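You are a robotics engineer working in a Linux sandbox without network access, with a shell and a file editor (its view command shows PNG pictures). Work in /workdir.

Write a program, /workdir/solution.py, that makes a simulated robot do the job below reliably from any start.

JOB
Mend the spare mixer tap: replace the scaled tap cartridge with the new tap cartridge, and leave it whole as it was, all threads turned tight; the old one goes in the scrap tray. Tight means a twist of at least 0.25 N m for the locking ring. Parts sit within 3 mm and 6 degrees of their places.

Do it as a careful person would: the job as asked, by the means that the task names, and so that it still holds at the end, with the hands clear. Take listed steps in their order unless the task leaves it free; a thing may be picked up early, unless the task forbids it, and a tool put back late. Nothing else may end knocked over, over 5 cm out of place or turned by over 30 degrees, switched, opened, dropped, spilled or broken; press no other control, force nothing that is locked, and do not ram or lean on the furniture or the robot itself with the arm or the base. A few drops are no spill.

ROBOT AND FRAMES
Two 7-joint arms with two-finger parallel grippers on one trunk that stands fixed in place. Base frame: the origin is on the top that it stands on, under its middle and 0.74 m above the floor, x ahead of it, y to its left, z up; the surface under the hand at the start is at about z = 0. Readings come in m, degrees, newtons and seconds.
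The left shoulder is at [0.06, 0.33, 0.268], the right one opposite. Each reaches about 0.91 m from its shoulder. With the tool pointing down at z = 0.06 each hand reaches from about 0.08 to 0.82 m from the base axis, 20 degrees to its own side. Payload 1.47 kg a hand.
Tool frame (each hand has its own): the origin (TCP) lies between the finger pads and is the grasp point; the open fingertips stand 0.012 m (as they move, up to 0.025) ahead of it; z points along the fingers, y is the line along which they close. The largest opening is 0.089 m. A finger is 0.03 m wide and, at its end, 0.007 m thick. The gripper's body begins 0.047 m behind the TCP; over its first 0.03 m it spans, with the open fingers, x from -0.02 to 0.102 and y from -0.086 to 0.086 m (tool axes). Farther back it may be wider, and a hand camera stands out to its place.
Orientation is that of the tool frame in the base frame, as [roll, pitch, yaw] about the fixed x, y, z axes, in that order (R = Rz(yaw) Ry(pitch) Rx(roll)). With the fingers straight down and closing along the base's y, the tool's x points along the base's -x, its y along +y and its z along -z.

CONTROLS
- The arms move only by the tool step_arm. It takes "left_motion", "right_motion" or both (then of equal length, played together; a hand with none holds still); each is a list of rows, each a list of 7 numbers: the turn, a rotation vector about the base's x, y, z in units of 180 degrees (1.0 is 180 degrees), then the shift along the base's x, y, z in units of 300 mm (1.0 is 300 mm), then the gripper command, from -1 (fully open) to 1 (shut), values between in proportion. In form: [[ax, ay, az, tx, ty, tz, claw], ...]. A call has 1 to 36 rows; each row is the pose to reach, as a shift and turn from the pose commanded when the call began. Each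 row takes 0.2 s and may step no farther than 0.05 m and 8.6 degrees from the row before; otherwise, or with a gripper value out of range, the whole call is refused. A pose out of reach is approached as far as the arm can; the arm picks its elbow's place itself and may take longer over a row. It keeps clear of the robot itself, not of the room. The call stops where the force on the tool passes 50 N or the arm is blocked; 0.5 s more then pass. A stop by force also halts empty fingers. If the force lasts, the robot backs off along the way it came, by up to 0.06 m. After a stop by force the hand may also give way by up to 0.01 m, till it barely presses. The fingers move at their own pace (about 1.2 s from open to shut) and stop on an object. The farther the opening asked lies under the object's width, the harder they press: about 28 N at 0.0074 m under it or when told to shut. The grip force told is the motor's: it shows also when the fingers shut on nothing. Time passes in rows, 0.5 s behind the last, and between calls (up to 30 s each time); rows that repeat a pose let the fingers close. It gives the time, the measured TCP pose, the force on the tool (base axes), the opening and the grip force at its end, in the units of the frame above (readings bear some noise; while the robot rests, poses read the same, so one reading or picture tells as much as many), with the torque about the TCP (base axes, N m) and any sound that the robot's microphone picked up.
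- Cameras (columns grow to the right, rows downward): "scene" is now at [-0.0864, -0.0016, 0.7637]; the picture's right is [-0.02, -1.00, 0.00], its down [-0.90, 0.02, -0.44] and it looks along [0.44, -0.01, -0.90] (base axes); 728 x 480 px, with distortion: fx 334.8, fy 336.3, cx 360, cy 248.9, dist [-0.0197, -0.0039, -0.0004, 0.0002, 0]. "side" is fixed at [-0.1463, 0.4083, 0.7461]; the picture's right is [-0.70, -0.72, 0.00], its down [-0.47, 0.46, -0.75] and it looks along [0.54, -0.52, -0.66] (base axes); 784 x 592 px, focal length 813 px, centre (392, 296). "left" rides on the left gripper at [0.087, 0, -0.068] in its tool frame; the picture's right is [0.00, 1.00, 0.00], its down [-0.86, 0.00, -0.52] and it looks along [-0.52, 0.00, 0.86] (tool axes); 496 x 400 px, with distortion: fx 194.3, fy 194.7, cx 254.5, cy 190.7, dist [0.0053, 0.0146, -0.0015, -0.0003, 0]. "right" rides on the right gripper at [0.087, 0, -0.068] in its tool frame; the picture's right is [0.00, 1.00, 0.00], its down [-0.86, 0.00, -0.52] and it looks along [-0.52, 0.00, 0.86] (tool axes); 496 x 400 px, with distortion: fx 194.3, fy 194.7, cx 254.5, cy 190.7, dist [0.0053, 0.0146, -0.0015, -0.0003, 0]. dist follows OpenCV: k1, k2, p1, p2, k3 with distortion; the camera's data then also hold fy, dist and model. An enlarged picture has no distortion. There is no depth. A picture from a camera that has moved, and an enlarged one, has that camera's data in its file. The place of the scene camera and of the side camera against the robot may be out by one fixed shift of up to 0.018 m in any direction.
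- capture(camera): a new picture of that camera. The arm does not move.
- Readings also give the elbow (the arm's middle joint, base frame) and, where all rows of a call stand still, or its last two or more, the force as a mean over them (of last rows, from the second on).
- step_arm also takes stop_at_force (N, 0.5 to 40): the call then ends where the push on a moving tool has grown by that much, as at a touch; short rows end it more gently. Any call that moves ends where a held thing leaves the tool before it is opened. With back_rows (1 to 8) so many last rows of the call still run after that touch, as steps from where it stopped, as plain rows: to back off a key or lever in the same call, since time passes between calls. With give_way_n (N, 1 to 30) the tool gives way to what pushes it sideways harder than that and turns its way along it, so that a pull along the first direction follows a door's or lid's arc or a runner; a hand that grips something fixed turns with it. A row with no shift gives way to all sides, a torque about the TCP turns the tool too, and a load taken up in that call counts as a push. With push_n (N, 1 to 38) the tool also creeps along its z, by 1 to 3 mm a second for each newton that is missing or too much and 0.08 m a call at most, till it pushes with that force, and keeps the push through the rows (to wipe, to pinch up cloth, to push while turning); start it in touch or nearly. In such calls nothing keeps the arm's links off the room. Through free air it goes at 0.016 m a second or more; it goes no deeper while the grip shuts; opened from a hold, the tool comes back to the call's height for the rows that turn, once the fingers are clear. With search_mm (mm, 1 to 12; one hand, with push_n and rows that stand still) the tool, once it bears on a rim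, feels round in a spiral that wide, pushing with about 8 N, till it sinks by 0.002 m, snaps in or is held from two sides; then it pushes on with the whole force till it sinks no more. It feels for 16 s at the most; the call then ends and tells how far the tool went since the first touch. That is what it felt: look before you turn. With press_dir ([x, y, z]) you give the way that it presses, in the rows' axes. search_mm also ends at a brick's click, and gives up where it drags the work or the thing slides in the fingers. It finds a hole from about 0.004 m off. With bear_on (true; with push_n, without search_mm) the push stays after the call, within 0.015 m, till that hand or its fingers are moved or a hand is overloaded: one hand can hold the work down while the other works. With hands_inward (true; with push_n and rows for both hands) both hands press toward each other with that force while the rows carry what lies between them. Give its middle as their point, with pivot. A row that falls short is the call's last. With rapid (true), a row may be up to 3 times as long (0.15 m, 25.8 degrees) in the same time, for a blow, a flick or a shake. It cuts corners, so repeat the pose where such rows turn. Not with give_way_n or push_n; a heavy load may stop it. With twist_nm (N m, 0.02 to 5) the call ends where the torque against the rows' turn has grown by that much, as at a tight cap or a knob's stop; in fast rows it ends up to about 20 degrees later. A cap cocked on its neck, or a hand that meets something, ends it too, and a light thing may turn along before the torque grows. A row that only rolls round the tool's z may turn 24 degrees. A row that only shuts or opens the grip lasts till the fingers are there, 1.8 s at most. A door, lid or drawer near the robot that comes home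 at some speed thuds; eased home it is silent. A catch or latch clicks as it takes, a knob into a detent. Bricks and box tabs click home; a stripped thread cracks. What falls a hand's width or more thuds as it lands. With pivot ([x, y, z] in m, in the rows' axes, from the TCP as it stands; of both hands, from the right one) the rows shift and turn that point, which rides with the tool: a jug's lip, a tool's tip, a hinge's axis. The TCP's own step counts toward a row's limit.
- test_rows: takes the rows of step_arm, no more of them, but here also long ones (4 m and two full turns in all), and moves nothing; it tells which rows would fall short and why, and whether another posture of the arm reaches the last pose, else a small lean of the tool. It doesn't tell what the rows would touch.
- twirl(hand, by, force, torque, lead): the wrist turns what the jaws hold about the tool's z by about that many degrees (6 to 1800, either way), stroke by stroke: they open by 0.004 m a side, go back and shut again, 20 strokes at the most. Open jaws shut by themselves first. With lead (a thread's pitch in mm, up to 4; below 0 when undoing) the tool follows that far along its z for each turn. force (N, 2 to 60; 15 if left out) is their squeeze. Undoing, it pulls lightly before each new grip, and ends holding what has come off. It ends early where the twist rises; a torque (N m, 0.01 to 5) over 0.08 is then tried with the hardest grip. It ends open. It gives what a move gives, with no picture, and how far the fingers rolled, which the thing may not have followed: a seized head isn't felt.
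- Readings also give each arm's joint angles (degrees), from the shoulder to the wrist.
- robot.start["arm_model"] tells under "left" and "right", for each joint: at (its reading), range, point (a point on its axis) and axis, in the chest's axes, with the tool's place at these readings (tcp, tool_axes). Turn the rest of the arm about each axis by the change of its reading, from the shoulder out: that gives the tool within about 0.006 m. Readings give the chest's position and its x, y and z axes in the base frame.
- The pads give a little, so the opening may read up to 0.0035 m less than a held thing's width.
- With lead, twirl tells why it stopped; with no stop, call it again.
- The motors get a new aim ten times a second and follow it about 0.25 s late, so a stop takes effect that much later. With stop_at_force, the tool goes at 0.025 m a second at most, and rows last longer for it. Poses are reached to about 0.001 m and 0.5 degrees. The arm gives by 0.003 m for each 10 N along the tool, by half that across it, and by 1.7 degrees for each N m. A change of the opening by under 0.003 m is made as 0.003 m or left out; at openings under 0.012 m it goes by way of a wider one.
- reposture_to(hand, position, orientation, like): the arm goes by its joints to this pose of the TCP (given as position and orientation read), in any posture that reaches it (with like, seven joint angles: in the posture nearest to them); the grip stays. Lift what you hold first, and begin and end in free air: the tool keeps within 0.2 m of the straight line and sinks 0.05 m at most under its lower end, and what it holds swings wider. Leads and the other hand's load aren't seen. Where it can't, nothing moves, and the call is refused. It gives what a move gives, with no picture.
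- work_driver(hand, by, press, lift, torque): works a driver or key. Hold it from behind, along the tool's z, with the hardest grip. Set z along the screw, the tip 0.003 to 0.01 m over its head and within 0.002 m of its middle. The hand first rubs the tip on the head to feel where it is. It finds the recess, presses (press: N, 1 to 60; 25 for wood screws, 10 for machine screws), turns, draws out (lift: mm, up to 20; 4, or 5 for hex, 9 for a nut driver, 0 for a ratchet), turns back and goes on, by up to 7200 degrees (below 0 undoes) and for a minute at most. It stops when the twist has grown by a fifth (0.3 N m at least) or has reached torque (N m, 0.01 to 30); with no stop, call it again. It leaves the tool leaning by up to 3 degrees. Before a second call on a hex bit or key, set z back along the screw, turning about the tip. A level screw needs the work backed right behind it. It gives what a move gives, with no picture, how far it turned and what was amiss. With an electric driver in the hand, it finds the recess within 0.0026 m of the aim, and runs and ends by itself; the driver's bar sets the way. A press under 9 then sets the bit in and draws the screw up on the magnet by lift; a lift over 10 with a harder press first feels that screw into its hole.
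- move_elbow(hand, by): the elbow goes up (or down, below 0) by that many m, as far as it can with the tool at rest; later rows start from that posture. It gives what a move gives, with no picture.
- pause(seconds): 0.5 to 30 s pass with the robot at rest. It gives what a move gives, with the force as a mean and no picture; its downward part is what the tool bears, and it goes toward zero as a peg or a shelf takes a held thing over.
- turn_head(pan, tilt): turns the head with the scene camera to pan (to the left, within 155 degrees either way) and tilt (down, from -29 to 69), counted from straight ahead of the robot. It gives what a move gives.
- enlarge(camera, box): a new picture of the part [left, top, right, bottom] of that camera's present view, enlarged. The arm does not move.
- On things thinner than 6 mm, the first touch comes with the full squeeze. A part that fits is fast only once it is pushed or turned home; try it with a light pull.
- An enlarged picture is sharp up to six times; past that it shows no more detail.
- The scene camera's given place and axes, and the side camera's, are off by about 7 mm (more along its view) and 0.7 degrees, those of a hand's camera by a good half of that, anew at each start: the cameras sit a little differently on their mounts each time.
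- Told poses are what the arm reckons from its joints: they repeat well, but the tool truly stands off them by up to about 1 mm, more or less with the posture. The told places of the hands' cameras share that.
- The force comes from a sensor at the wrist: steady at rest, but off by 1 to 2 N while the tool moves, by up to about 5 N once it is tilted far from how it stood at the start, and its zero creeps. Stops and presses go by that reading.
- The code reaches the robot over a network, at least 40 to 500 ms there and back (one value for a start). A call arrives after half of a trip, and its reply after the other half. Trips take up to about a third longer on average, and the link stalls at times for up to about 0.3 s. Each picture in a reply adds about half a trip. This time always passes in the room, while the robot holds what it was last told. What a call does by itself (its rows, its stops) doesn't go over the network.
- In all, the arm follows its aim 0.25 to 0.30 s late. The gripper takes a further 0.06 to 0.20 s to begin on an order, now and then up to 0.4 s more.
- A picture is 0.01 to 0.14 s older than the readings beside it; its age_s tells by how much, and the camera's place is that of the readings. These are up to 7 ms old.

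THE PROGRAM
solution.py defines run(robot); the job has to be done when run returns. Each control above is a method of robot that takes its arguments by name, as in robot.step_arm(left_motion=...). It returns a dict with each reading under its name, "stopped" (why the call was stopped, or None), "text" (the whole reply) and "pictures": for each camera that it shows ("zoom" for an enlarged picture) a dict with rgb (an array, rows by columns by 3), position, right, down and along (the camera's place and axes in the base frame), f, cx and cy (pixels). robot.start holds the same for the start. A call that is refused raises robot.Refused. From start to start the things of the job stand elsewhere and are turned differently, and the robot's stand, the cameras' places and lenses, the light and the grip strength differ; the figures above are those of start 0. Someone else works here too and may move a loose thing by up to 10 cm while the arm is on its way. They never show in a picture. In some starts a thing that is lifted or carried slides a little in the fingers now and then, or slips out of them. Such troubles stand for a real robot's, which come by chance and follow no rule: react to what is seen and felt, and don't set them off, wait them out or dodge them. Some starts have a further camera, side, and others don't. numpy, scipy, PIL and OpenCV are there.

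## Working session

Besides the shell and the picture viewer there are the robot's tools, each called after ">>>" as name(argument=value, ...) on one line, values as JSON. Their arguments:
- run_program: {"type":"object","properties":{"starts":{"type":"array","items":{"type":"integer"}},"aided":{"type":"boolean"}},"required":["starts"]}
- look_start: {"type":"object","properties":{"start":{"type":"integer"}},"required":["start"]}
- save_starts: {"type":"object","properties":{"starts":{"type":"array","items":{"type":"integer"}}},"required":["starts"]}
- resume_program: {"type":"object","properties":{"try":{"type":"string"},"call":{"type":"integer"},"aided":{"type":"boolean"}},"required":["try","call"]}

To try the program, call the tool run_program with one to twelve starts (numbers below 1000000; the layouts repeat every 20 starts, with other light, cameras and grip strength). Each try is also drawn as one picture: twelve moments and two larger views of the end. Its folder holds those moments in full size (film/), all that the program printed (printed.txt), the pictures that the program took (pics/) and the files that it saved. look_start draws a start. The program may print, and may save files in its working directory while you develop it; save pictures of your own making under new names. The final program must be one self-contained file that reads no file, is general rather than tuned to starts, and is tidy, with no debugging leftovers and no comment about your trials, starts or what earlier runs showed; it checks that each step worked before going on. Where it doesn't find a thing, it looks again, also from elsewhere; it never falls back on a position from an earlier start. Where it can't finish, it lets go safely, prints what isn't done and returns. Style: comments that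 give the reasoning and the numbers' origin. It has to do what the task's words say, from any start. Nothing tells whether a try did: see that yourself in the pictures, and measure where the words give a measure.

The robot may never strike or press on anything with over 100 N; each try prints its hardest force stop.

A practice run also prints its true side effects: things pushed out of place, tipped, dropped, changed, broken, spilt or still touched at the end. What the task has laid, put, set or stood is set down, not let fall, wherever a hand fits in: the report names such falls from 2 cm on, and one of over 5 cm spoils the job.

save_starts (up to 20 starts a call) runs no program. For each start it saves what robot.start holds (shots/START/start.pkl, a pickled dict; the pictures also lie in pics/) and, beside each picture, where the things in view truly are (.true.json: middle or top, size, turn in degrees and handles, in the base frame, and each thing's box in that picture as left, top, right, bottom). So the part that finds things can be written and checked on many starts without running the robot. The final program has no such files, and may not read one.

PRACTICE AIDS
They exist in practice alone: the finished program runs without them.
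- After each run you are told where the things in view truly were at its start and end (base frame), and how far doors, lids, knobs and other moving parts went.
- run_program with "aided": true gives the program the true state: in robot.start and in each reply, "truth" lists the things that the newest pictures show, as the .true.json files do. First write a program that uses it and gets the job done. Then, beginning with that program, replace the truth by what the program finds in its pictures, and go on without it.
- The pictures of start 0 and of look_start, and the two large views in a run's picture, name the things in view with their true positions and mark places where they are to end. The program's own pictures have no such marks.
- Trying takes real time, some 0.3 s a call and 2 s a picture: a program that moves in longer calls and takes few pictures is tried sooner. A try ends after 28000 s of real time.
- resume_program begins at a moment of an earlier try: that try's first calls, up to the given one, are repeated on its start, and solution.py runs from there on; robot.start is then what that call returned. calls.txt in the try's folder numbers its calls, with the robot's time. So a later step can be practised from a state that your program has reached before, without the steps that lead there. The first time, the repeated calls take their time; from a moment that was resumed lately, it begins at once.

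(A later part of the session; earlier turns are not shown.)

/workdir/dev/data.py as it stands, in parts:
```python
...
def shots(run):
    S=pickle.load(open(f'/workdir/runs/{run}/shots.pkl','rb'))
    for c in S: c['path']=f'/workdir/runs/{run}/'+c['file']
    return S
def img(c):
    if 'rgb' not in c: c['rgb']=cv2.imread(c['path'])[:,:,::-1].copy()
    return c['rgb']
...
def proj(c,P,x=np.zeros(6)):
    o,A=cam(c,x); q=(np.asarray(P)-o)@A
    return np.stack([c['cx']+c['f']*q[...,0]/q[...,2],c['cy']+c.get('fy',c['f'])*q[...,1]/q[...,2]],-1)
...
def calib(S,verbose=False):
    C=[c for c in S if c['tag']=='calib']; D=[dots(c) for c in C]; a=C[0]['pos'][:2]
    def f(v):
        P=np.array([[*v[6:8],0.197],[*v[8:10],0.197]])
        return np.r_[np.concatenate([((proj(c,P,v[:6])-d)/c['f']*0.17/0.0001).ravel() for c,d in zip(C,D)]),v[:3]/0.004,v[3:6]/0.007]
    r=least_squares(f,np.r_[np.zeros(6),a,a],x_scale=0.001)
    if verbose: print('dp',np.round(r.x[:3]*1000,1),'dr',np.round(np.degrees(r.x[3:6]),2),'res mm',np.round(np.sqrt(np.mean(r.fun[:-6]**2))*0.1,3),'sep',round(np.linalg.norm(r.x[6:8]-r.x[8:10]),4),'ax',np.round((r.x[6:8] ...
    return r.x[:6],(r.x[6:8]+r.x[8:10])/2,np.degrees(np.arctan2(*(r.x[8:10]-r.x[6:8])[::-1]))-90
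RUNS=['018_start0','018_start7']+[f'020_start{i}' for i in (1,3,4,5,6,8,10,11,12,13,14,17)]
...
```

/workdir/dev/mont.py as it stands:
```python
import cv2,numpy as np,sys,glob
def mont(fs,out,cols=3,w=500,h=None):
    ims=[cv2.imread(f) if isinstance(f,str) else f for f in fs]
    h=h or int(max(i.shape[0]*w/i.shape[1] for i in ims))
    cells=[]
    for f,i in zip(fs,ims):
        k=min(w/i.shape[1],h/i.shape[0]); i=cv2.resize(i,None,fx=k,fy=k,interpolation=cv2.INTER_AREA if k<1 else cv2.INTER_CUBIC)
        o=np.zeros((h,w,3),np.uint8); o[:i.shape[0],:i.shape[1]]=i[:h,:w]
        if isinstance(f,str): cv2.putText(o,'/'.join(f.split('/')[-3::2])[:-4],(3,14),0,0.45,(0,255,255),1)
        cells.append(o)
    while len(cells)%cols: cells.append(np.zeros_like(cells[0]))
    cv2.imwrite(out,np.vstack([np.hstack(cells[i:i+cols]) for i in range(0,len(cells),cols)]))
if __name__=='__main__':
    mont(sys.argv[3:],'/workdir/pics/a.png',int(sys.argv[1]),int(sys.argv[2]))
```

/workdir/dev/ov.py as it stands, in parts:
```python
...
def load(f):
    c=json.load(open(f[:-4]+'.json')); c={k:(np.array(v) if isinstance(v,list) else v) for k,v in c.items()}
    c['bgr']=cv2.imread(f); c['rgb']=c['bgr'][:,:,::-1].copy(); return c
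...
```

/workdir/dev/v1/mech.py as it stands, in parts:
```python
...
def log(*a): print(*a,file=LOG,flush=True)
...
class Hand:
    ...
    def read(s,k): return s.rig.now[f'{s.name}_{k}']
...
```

View /workdir/pics/a.png

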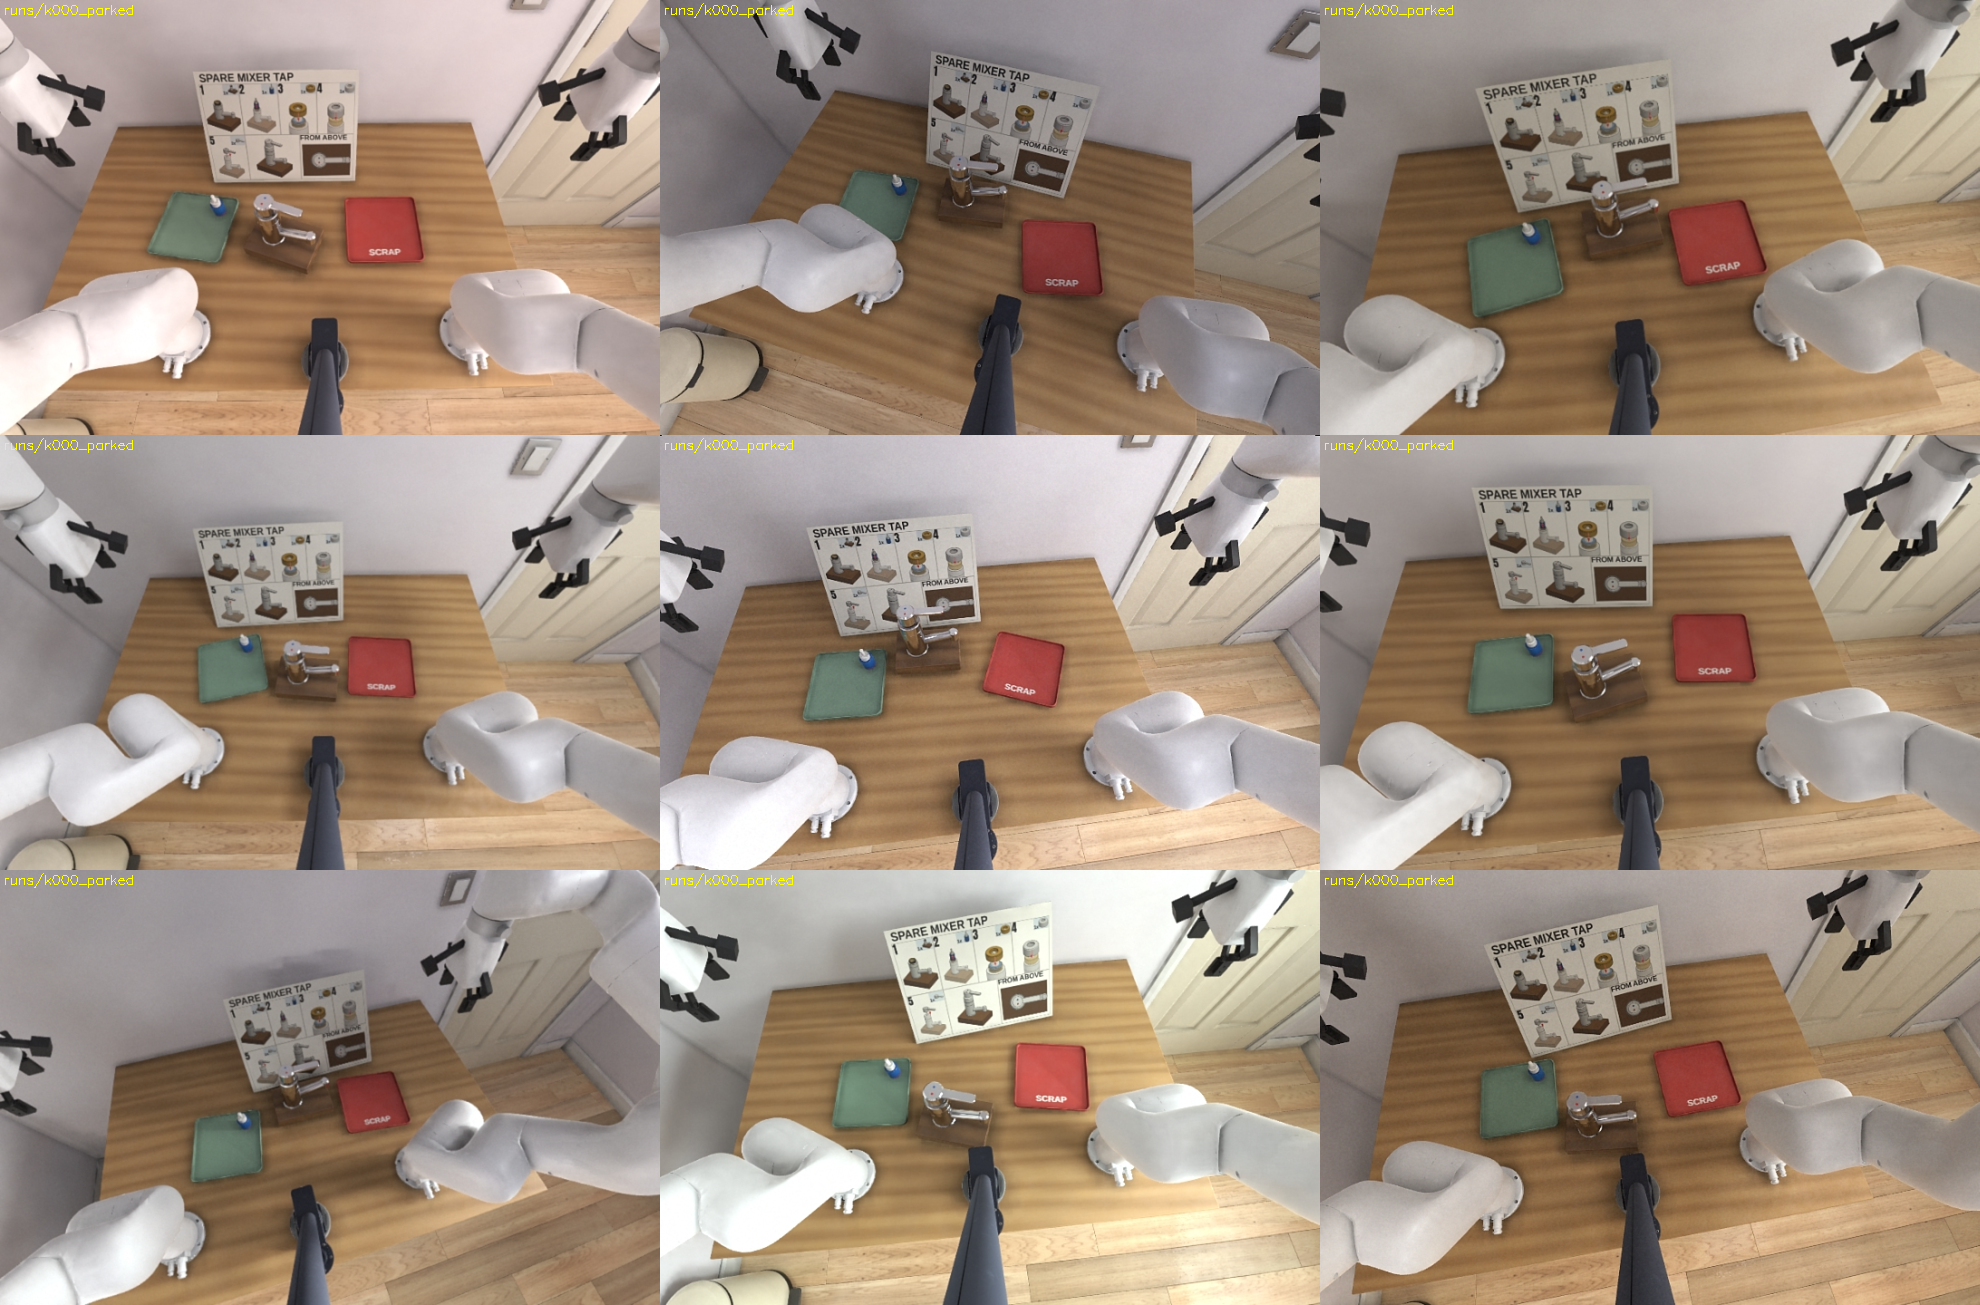

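```bash
cd /workdir && python3 dev/mont.py 7 285 runs/020_start1/k0{01,02,03,04,05,06,07,08,09,10,11,12,13,14,15,16,17,18,19,20,21,22,23,24,25,26,27,28,29,30,31,32,33,34,35,36,37,38,39,40,41,42,43,44,45,46,47,48,49,50,51,52,53,54,55}_*.png
```

```text
(no output)
```

View /workdir/pics/a.png

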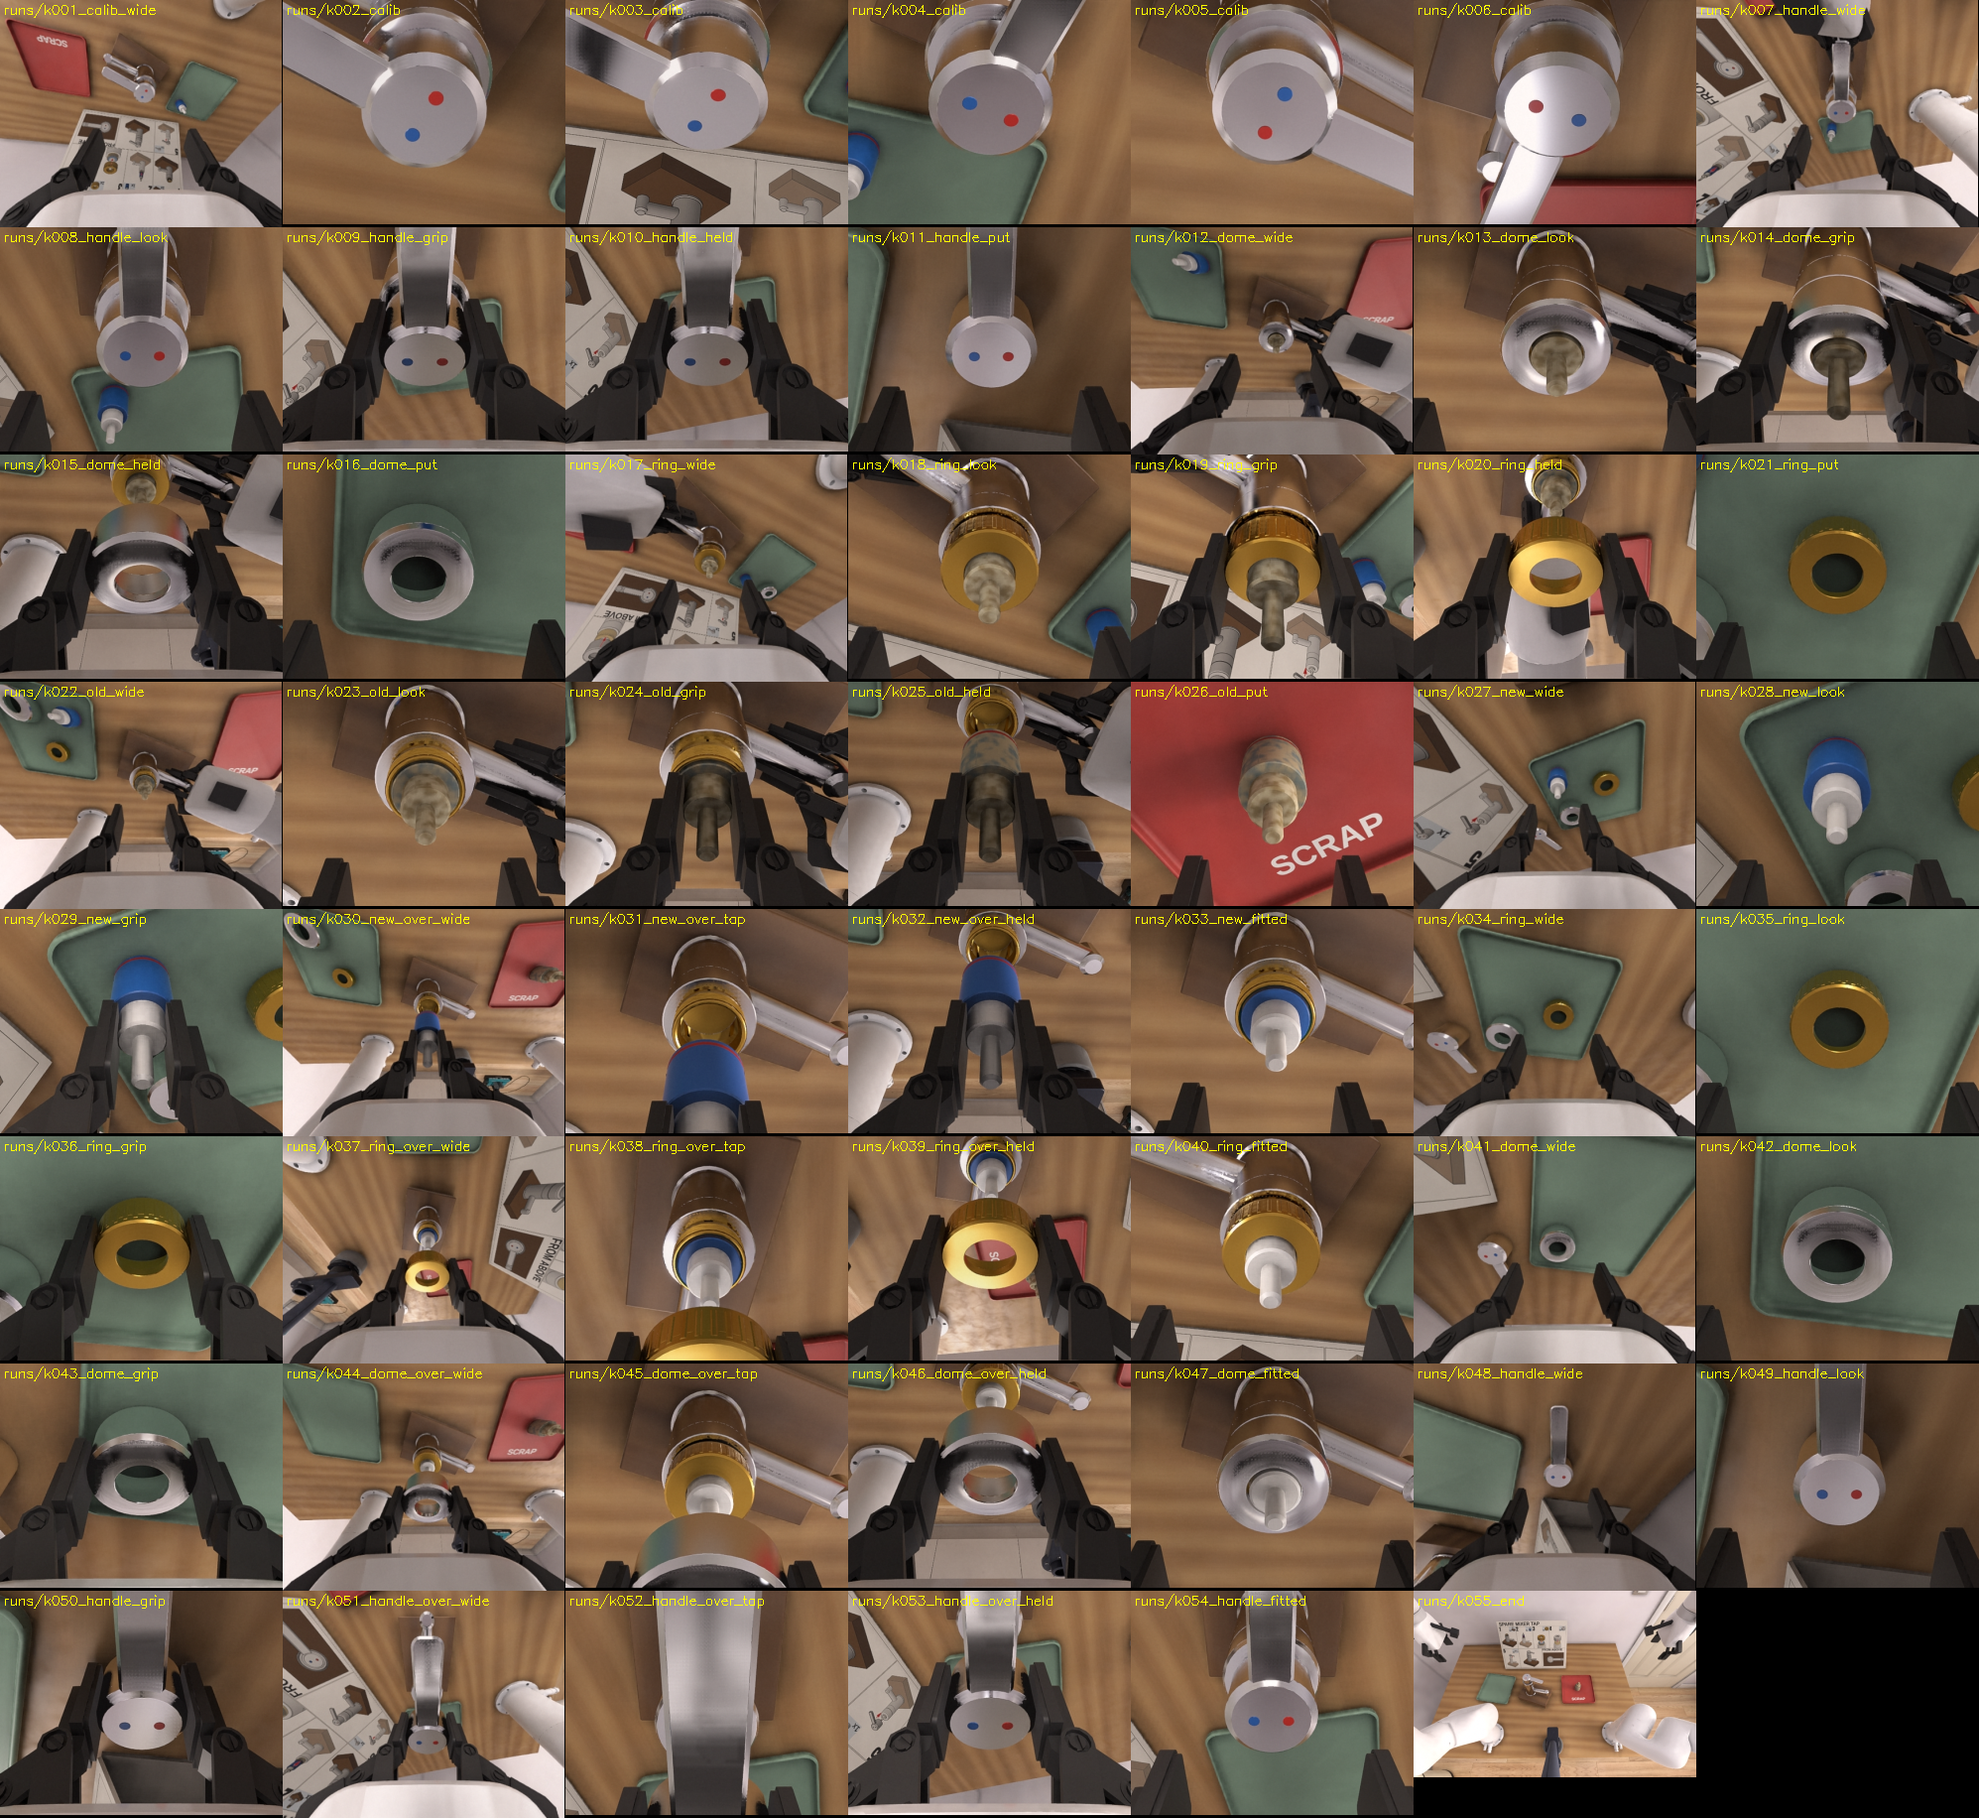

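```bash
cd /workdir && cat > /tmp/c.py <<'E'
import sys; sys.path.insert(0,'dev')
from data import *
S=shots('020_start1')
for i in (0,1,2,8,21):
    c=S[i]; print(c['tag'],img(c).shape,{k:(np.round(v,4).tolist() if isinstance(v,np.ndarray) else v) for k,v in c.items() if k not in('truth','rgb','rot','path','file')})
for k,v in S[21]['truth'].items(): print(v)
import pickle
st=pickle.load(open('shots/0/start.pkl','rb')); print(st.keys()); m=st['arm_model']['left']; print(np.round(m['point'],3),m['range'],m['at'],m['tcp'])
E
python3 /tmp/c.py; grep -h "^PUSH\|^PRESS\|^PULL" runs/020_start{1,3,12}/log.txt
```

```text
parked (480, 728, 3) {'position': [-0.082, 0.0002, 0.7674], 'right': [0.0026, -1.0, 0.0], 'down': [-0.8754, -0.0023, -0.4834], 'along': [0.4834, 0.0013, -0.8754], 'f': 358.1, 'cx': 360.0, 'cy': 248.9, 'fy': 359.6, 'dist': [-0.0197, -0.0039, -0.0004, 0.0002, 0.0], 'model': 'radial', 'age_s': 0.027, 'tag': 'parked', 'pos': [0.3299, 0.4508, 0.3601], 'gap': 0.0887, 'call': 4}
calib_wide (400, 496, 3) {'position': [0.2164, 0.1126, 0.3976], 'right': [-0.1814, 0.9834, 0.0038], 'down': [0.8449, 0.1538, 0.5124], 'along': [0.5033, 0.0961, -0.8587], 'f': 194.3, 'cx': 254.5, 'cy': 190.7, 'fy': 194.7, 'dist': [0.0053, 0.0146, -0.0015, -0.0003, 0.0], 'model': 'radial', 'age_s': 0.028, 'tag': 'calib_wide', 'pos': [0.3019, 0.1293, 0.3296], 'gap': 0.0887, 'call': 7}
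calib (394, 496, 3) {'position': [0.2165, 0.1126, 0.3975], 'right': [-0.1814, 0.9834, 0.0038], 'down': [0.8449, 0.1538, 0.5124], 'along': [0.5033, 0.0961, -0.8587], 'f': 1130.8, 'cx': 250.8, 'cy': 351.7, 'age_s': 0.021, 'tag': 'calib', 'pos': [0.3019, 0.1293, 0.3296], 'gap': 0.0887, 'call': 8}
handle_look (394, 496, 3) {'position': [0.2724, 0.0491, 0.3242], 'right': [-0.938, 0.3464, -0.0011], 'down': [0.2966, 0.8044, 0.5147], 'along': [0.1791, 0.4825, -0.8573], 'f': 595.6, 'cx': 247.7, 'cy': 200.4, 'age_s': 0.039, 'tag': 'handle_look', 'pos': [0.3032, 0.1307, 0.2562], 'gap': 0.0699, 'call': 35}
ring_put (394, 496, 3) {'position': [0.3243, 0.2676, 0.1612], 'right': [-1.0, -0.0026, 0.0017], 'down': [-0.0015, 0.8558, 0.5174], 'along': [-0.0028, 0.5173, -0.8558], 'f': 619.5, 'cx': 250.9, 'cy': 208.6, 'age_s': 0.033, 'tag': 'ring_put', 'pos': [0.3245, 0.355, 0.0938], 'gap': 0.0652, 'call': 142}
{'name': 'spare mixer tap', 'centre': [0.292, 0.102, 0.074], 'size': [0.18, 0.12, 0.148], 'yaw': -110.0, 'tilt': 0, 'foot_top_z': [0.0, 0.148]}
{'name': 'new tap cartridge', 'centre': [0.4, 0.295, 0.042], 'size': [0.035, 0.035, 0.076], 'yaw': -100.0, 'tilt': 0, 'foot_top_z': [0.004, 0.08]}
{'name': 'dome cover', 'centre': [0.417, 0.389, 0.018], 'size': [0.055, 0.055, 0.028], 'yaw': 159.0, 'tilt': 0, 'foot_top_z': [0.004, 0.032]}
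{'name': 'tap handle', 'centre': [0.514, 0.434, 0.016], 'size': [0.111, 0.044, 0.031], 'yaw': 100.0, 'tilt': 0, 'foot_top_z': [0.0, 0.031]}
{'name': 'leaflet', 'centre': [0.596, 0.117, 0.133], 'size': [0.42, 0.193, 0.265], 'yaw': -90.0, 'tilt': 0, 'foot_top_z': [0.0, 0.265]}
{'name': 'parts tray', 'centre': [0.356, 0.358, 0.006], 'size': [0.2, 0.2, 0.012], 'yaw': -100.0, 'tilt': 0, 'foot_top_z': [0.0, 0.012]}
{'name': 'scrap tray', 'centre': [0.337, -0.158, 0.006], 'size': [0.2, 0.2, 0.012], 'yaw': -90.0, 'tilt': 0, 'foot_top_z': [0.0, 0.012]}
{'name': 'scaled tap cartridge', 'centre': [0.303, 0.13, 0.15], 'size': [0.035, 0.035, 0.076], 'yaw': -110.0, 'tilt': 0, 'foot_top_z': [0.112, 0.188]}
{'name': 'locking ring', 'centre': [0.326, 0.355, 0.013], 'size': [0.048, 0.048, 0.018], 'yaw': -40.0, 'tilt': 0, 'foot_top_z': [0.004, 0.022]}
dict_keys(['stopped', 'text', 'time_s', 'left_position', 'left_orientation', 'left_contact_force', 'left_wrist_torque', 'left_finger_gap', 'left_finger_force', 'left_joint angles', 'left_elbow', 'right_position', 'right_orientation', 'right_contact_force', 'right_wrist_torque', 'right_finger_gap', 'right_finger_force', 'right_joint angles', 'right_elbow', 'chest position', 'chest axes', 'head pan, tilt', 'pictures', 'arm_model'])
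[[ 0.06   0.33   0.   ]
 [ 0.06   0.33   0.   ]
 [-0.023  0.509  0.217]
 [ 0.012  0.487  0.248]
 [ 0.269  0.272  0.353]
 [ 0.269  0.272  0.353]
 [ 0.324  0.219  0.256]] [[-175.0, 175.0], [-116.0, 118.0], [-175.0, 175.0], [-3.0, 181.0], [-175.0, 175.0], [-95.0, 178.0], [-175.0, 175.0]] [65.03, -42.31, -25.79, 123.9, -17.08, 95.16, -136.23] [0.3244, 0.2191, 0.1065]
PULL handle peak 14.0 ['heard: pop']
PULL dome peak 8.1 ['heard: pop']
PULL old peak 10.1 []
PUSH new peak 38.0 []
PUSH ring peak 8.3 []
PUSH dome peak 15.6 []
PRESS dome 18.2 ['heard: snap']
PUSH handle peak 24.6 []
PRESS handle 23.3 ['heard: snap']
PULL handle peak 8.1 ['heard: pop']
PULL dome peak 11.1 ['heard: pop']
PULL old peak 6.7 []
PUSH new peak 38.2 []
PUSH ring peak 10.6 []
PUSH dome peak 15.3 []
PRESS dome 20.5 ['heard: snap']
PUSH handle peak 22.4 ['heard: snap']
PULL handle peak 17.7 ['heard: pop']
PULL dome peak 10.3 ['heard: pop']
PULL old peak 9.7 []
PUSH new peak 37.3 []
PUSH ring peak 8.6 []
PUSH dome peak 18.9 []
PRESS dome 14.5 ['heard: snap']
PUSH handle peak 22.2 []
PRESS handle 29.5 ['heard: snap']
```

```bash
cd /workdir && cat > /tmp/c.py <<'E'
import sys; sys.path.insert(0,'dev')
from data import *
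hd=lambda a:np.array([np.cos(np.radians(a)),np.sin(np.radians(a)),0])
def col(c,P,x):
    q=np.round(proj(c,np.atleast_2d(P),x)).astype(int); im=cv2.GaussianBlur(img(c),(0,0),1).astype(float)+4
    ok=(q[:,0]>=0)&(q[:,0]<im.shape[1])&(q[:,1]>=0)&(q[:,1]<im.shape[0])
    if not ok.any(): return [np.nan]*3
    v=np.log(im[q[ok,1],q[ok,0]]); v=np.median(np.c_[v[:,0]-v[:,1],v[:,2]-v[:,1],np.exp(v.mean(1))],0); return v
out={}
def add(k,v): out.setdefault(k,[]).append(v)
circ=lambda r,z:np.array([[r*np.cos(a),r*np.sin(a),z] for a in np.linspace(0,6.28,12)])
for run in RUNS:
    S=shots(run); x=calib(S)[0]
    for c in S:
        T=c['truth']; t=c['tag']
        foot=lambda n:np.array([*T[n]['centre'][:2],T[n]['foot_top_z'][0]])
        if t in('parked','calib_wide'):
            xx=x if t!='parked' else np.zeros(6)
            add(t+' green',col(c,foot('parts tray')+circ(0.04,0.004),xx)); add(t+' red',col(c,foot('scrap tray')+circ(0.04,0.004),xx))
            add(t+' wood',col(c,np.array([0.17,-0.12,0])+circ(0.04,0),xx))
            a=foot('spare mixer tap'); y=T['spare mixer tap']['yaw']
            add(t+' block',col(c,[a+hd(y)*u+hd(y+90)*v+[0,0,0.036] for u in(-.07,0.02,.07) for v in(-.048,.048)],xx))
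            add(t+' top',col(c,foot('dome cover')+circ(0.012,0.063),xx))
            add(t+' blue',col(c,foot('new tap cartridge')+[-0.017,0,0.02],xx))
            l=foot('leaflet'); y=T['leaflet']['yaw']
            add(t+' paper',col(c,[l+hd(y)*u+hd(y+90)*(-0.096+0.135*v)+[0,0,0.265*v] for u in np.linspace(-.18,.18,9) for v in(.3,.6,.9)],xx))
        if t=='ring_put' : add('gold table',col(c,foot('locking ring')+circ(0.018,0.018),x))
        if t=='ring_fitted' : add('gold tap',col(c,foot('locking ring')+circ(0.019,0.018),x))
        if t=='ring_held' : add('gold held',col(c,foot('locking ring')+circ(0.018,0.018),x))
        if t=='dome_put' : add('dome top',col(c,foot('dome cover')+circ(0.018,0.028),x))
        if t=='dome_held' : add('dome held',col(c,foot('dome cover')+circ(0.018,0.028),x))
        if t=='old_look' : add('old',col(c,foot('scaled tap cartridge')+circ(0.008,0.054),x))
        if t=='new_look' :
            add('new white',col(c,foot('new tap cartridge')+circ(0.008,0.054),x)); add('new blue',col(c,foot('new tap cartridge')+c['rot'][:,0]*0.0175+[0,0,0.02],x))
        if t in('handle_look','handle_held'):
            y=T['tap handle']['yaw']; a=foot('tap handle')-0.0335*hd(y)
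            add(t+' top',col(c,a+circ(0.014,0.031),x)); add(t+' bluedot',col(c,a+hd(y+90)*0.008+[0,0,0.031],x)); add(t+' reddot',col(c,a-hd(y+90)*0.008+[0,0,0.031],x))
for k,v in out.items():
    v=np.array(v); print(f'{k:22s}',len(v),*[np.round(np.nanpercentile(v[:,i],[0,15,50,85,100]),2 if i<2 else 0) for i in range(3)])
E
python3 /tmp/c.py
```

```text
Traceback (most recent call last):
  File "/tmp/c.py", line 19, in <module>
    add(t+' green',col(c,foot('parts tray')+circ(0.04,0.004),xx)); add(t+' red',col(c,foot('scrap tray')+circ(0.04,0.004),xx))
                                                                                      ~~~~^^^^^^^^^^^^^^
  File "/tmp/c.py", line 16, in <lambda>
    foot=lambda n:np.array([*T[n]['centre'][:2],T[n]['foot_top_z'][0]])
                             ~^^^
KeyError: 'scrap tray'
```

```bash
cd /workdir && python3 - <<'E'
s=open('dev/data.py').read()
s=s.replace("""    return S
def img""","""    for a,b in zip(S[-2::-1],S[::-1]):
        a['truth']={**b['truth'],**a['truth']}
    return S
def img""")
open('dev/data.py','w').write(s)
E
python3 /tmp/c.py
```

```text
parked green           14 [-0.21 -0.19 -0.17 -0.13 -0.12] [-0.2  -0.2  -0.15 -0.12 -0.07] [ 87.  91.  98. 113. 125.]
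parked red             14 [0.79 0.83 0.86 0.9  0.95] [-0.2  -0.14 -0.09 -0.04  0.  ] [ 71.  74.  84.  99. 120.]
parked wood            14 [0.24 0.25 0.29 0.31 0.84] [-0.47 -0.42 -0.38 -0.32 -0.04] [ 69.  83. 101. 111. 123.]
parked block           14 [0.17 0.25 0.27 0.31 0.36] [-0.41 -0.32 -0.27 -0.23 -0.21] [54. 63. 72. 85. 89.]
parked top             14 [0.02 0.03 0.08 0.15 0.21] [-0.25 -0.12 -0.06  0.02  0.04] [102. 120. 133. 156. 180.]
parked blue            14 [-0.75 -0.65 -0.37 -0.14 -0.12] [-0.18  0.13  0.35  0.49  0.54] [ 51.  53.  74.  82. 106.]
parked paper           14 [-0.01  0.03  0.04  0.07  0.09] [-0.17 -0.11 -0.07 -0.03  0.01] [117. 130. 146. 170. 202.]
calib_wide green       14 [-0.19 -0.17 -0.16 -0.12 -0.07] [-0.23 -0.19 -0.15 -0.13 -0.1 ] [ 83.  96. 109. 124. 129.]
calib_wide red         14 [0.67 0.73 0.78 0.88 0.9 ] [-0.15 -0.13 -0.08 -0.03  0.  ] [ 81.  88.  96. 119. 133.]
calib_wide wood        14 [0.24 0.25 0.27 0.32 0.42] [-0.43 -0.39 -0.35 -0.31 -0.22] [ 82.  97. 110. 121. 139.]
calib_wide block       14 [0.14 0.19 0.23 0.29 0.36] [-0.31 -0.26 -0.2  -0.11 -0.07] [ 60.  76.  87. 107. 130.]
calib_wide top         14 [0.02 0.03 0.05 0.07 0.13] [-0.08 -0.03  0.01  0.04  0.08] [ 96. 146. 155. 172. 189.]
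calib_wide blue        14 [-0.74 -0.61 -0.52 -0.36 -0.17] [0.02 0.26 0.41 0.47 0.51] [49. 56. 62. 92. 96.]
calib_wide paper       14 [0.03 0.04 0.07 0.12 0.14] [-0.15 -0.11 -0.08 -0.04 -0.02] [101. 122. 134. 154. 169.]
handle_look top        27 [0.03 0.04 0.07 0.1  0.17] [-0.09 -0.05 -0.01  0.03  0.09] [ 92. 102. 132. 156. 172.]
handle_look bluedot    27 [-0.67 -0.58 -0.44 -0.25  0.16] [-0.08  0.38  0.47  0.55  0.61] [ 61.  67.  79.  93. 155.]
handle_look reddot     27 [0.23 0.96 1.16 1.26 1.28] [-0.2  -0.15 -0.09 -0.04  0.  ] [ 54.  57.  66.  75. 153.]
handle_held top        14 [0.03 0.04 0.07 0.1  0.33] [-0.42 -0.1  -0.07 -0.04 -0.02] [ 86.  98. 111. 129. 140.]
handle_held bluedot    14 [-0.43 -0.4  -0.32 -0.01  0.25] [-0.25  0.17  0.43  0.48  0.51] [45. 53. 58. 79. 85.]
handle_held reddot     14 [0.13 0.48 0.94 1.05 1.09] [-0.2  -0.14 -0.1  -0.06 -0.05] [43. 44. 52. 68. 86.]
dome held              14 [0.02 0.03 0.05 0.08 0.19] [-0.14 -0.05 -0.    0.03  0.08] [ 91. 111. 143. 148. 159.]
dome top               14 [0.03 0.04 0.06 0.08 0.16] [-0.1  -0.07 -0.03  0.    0.03] [112. 115. 126. 143. 150.]
gold held              14 [0.07 0.21 0.24 0.28 0.3 ] [-0.83 -0.76 -0.73 -0.64 -0.4 ] [103. 119. 136. 158. 202.]
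gold table             14 [0.28 0.29 0.31 0.34 0.41] [-1.08 -1.04 -0.94 -0.92 -0.91] [53. 58. 62. 74. 79.]
old                    14 [0.09 0.1  0.13 0.15 0.21] [-0.32 -0.29 -0.26 -0.22 -0.17] [ 86.  98. 103. 114. 123.]
new white              14 [0.01 0.02 0.03 0.06 0.12] [-0.11 -0.08 -0.04 -0.01  0.01] [147. 148. 169. 186. 192.]
new blue               14 [-0.72 -0.69 -0.64 -0.58 -0.51] [0.37 0.42 0.49 0.52 0.56] [57. 66. 72. 79. 92.]
gold tap               13 [0.23 0.27 0.29 0.32 0.38] [-0.99 -0.93 -0.87 -0.82 -0.72] [ 78.  84.  92.  99. 130.]
```

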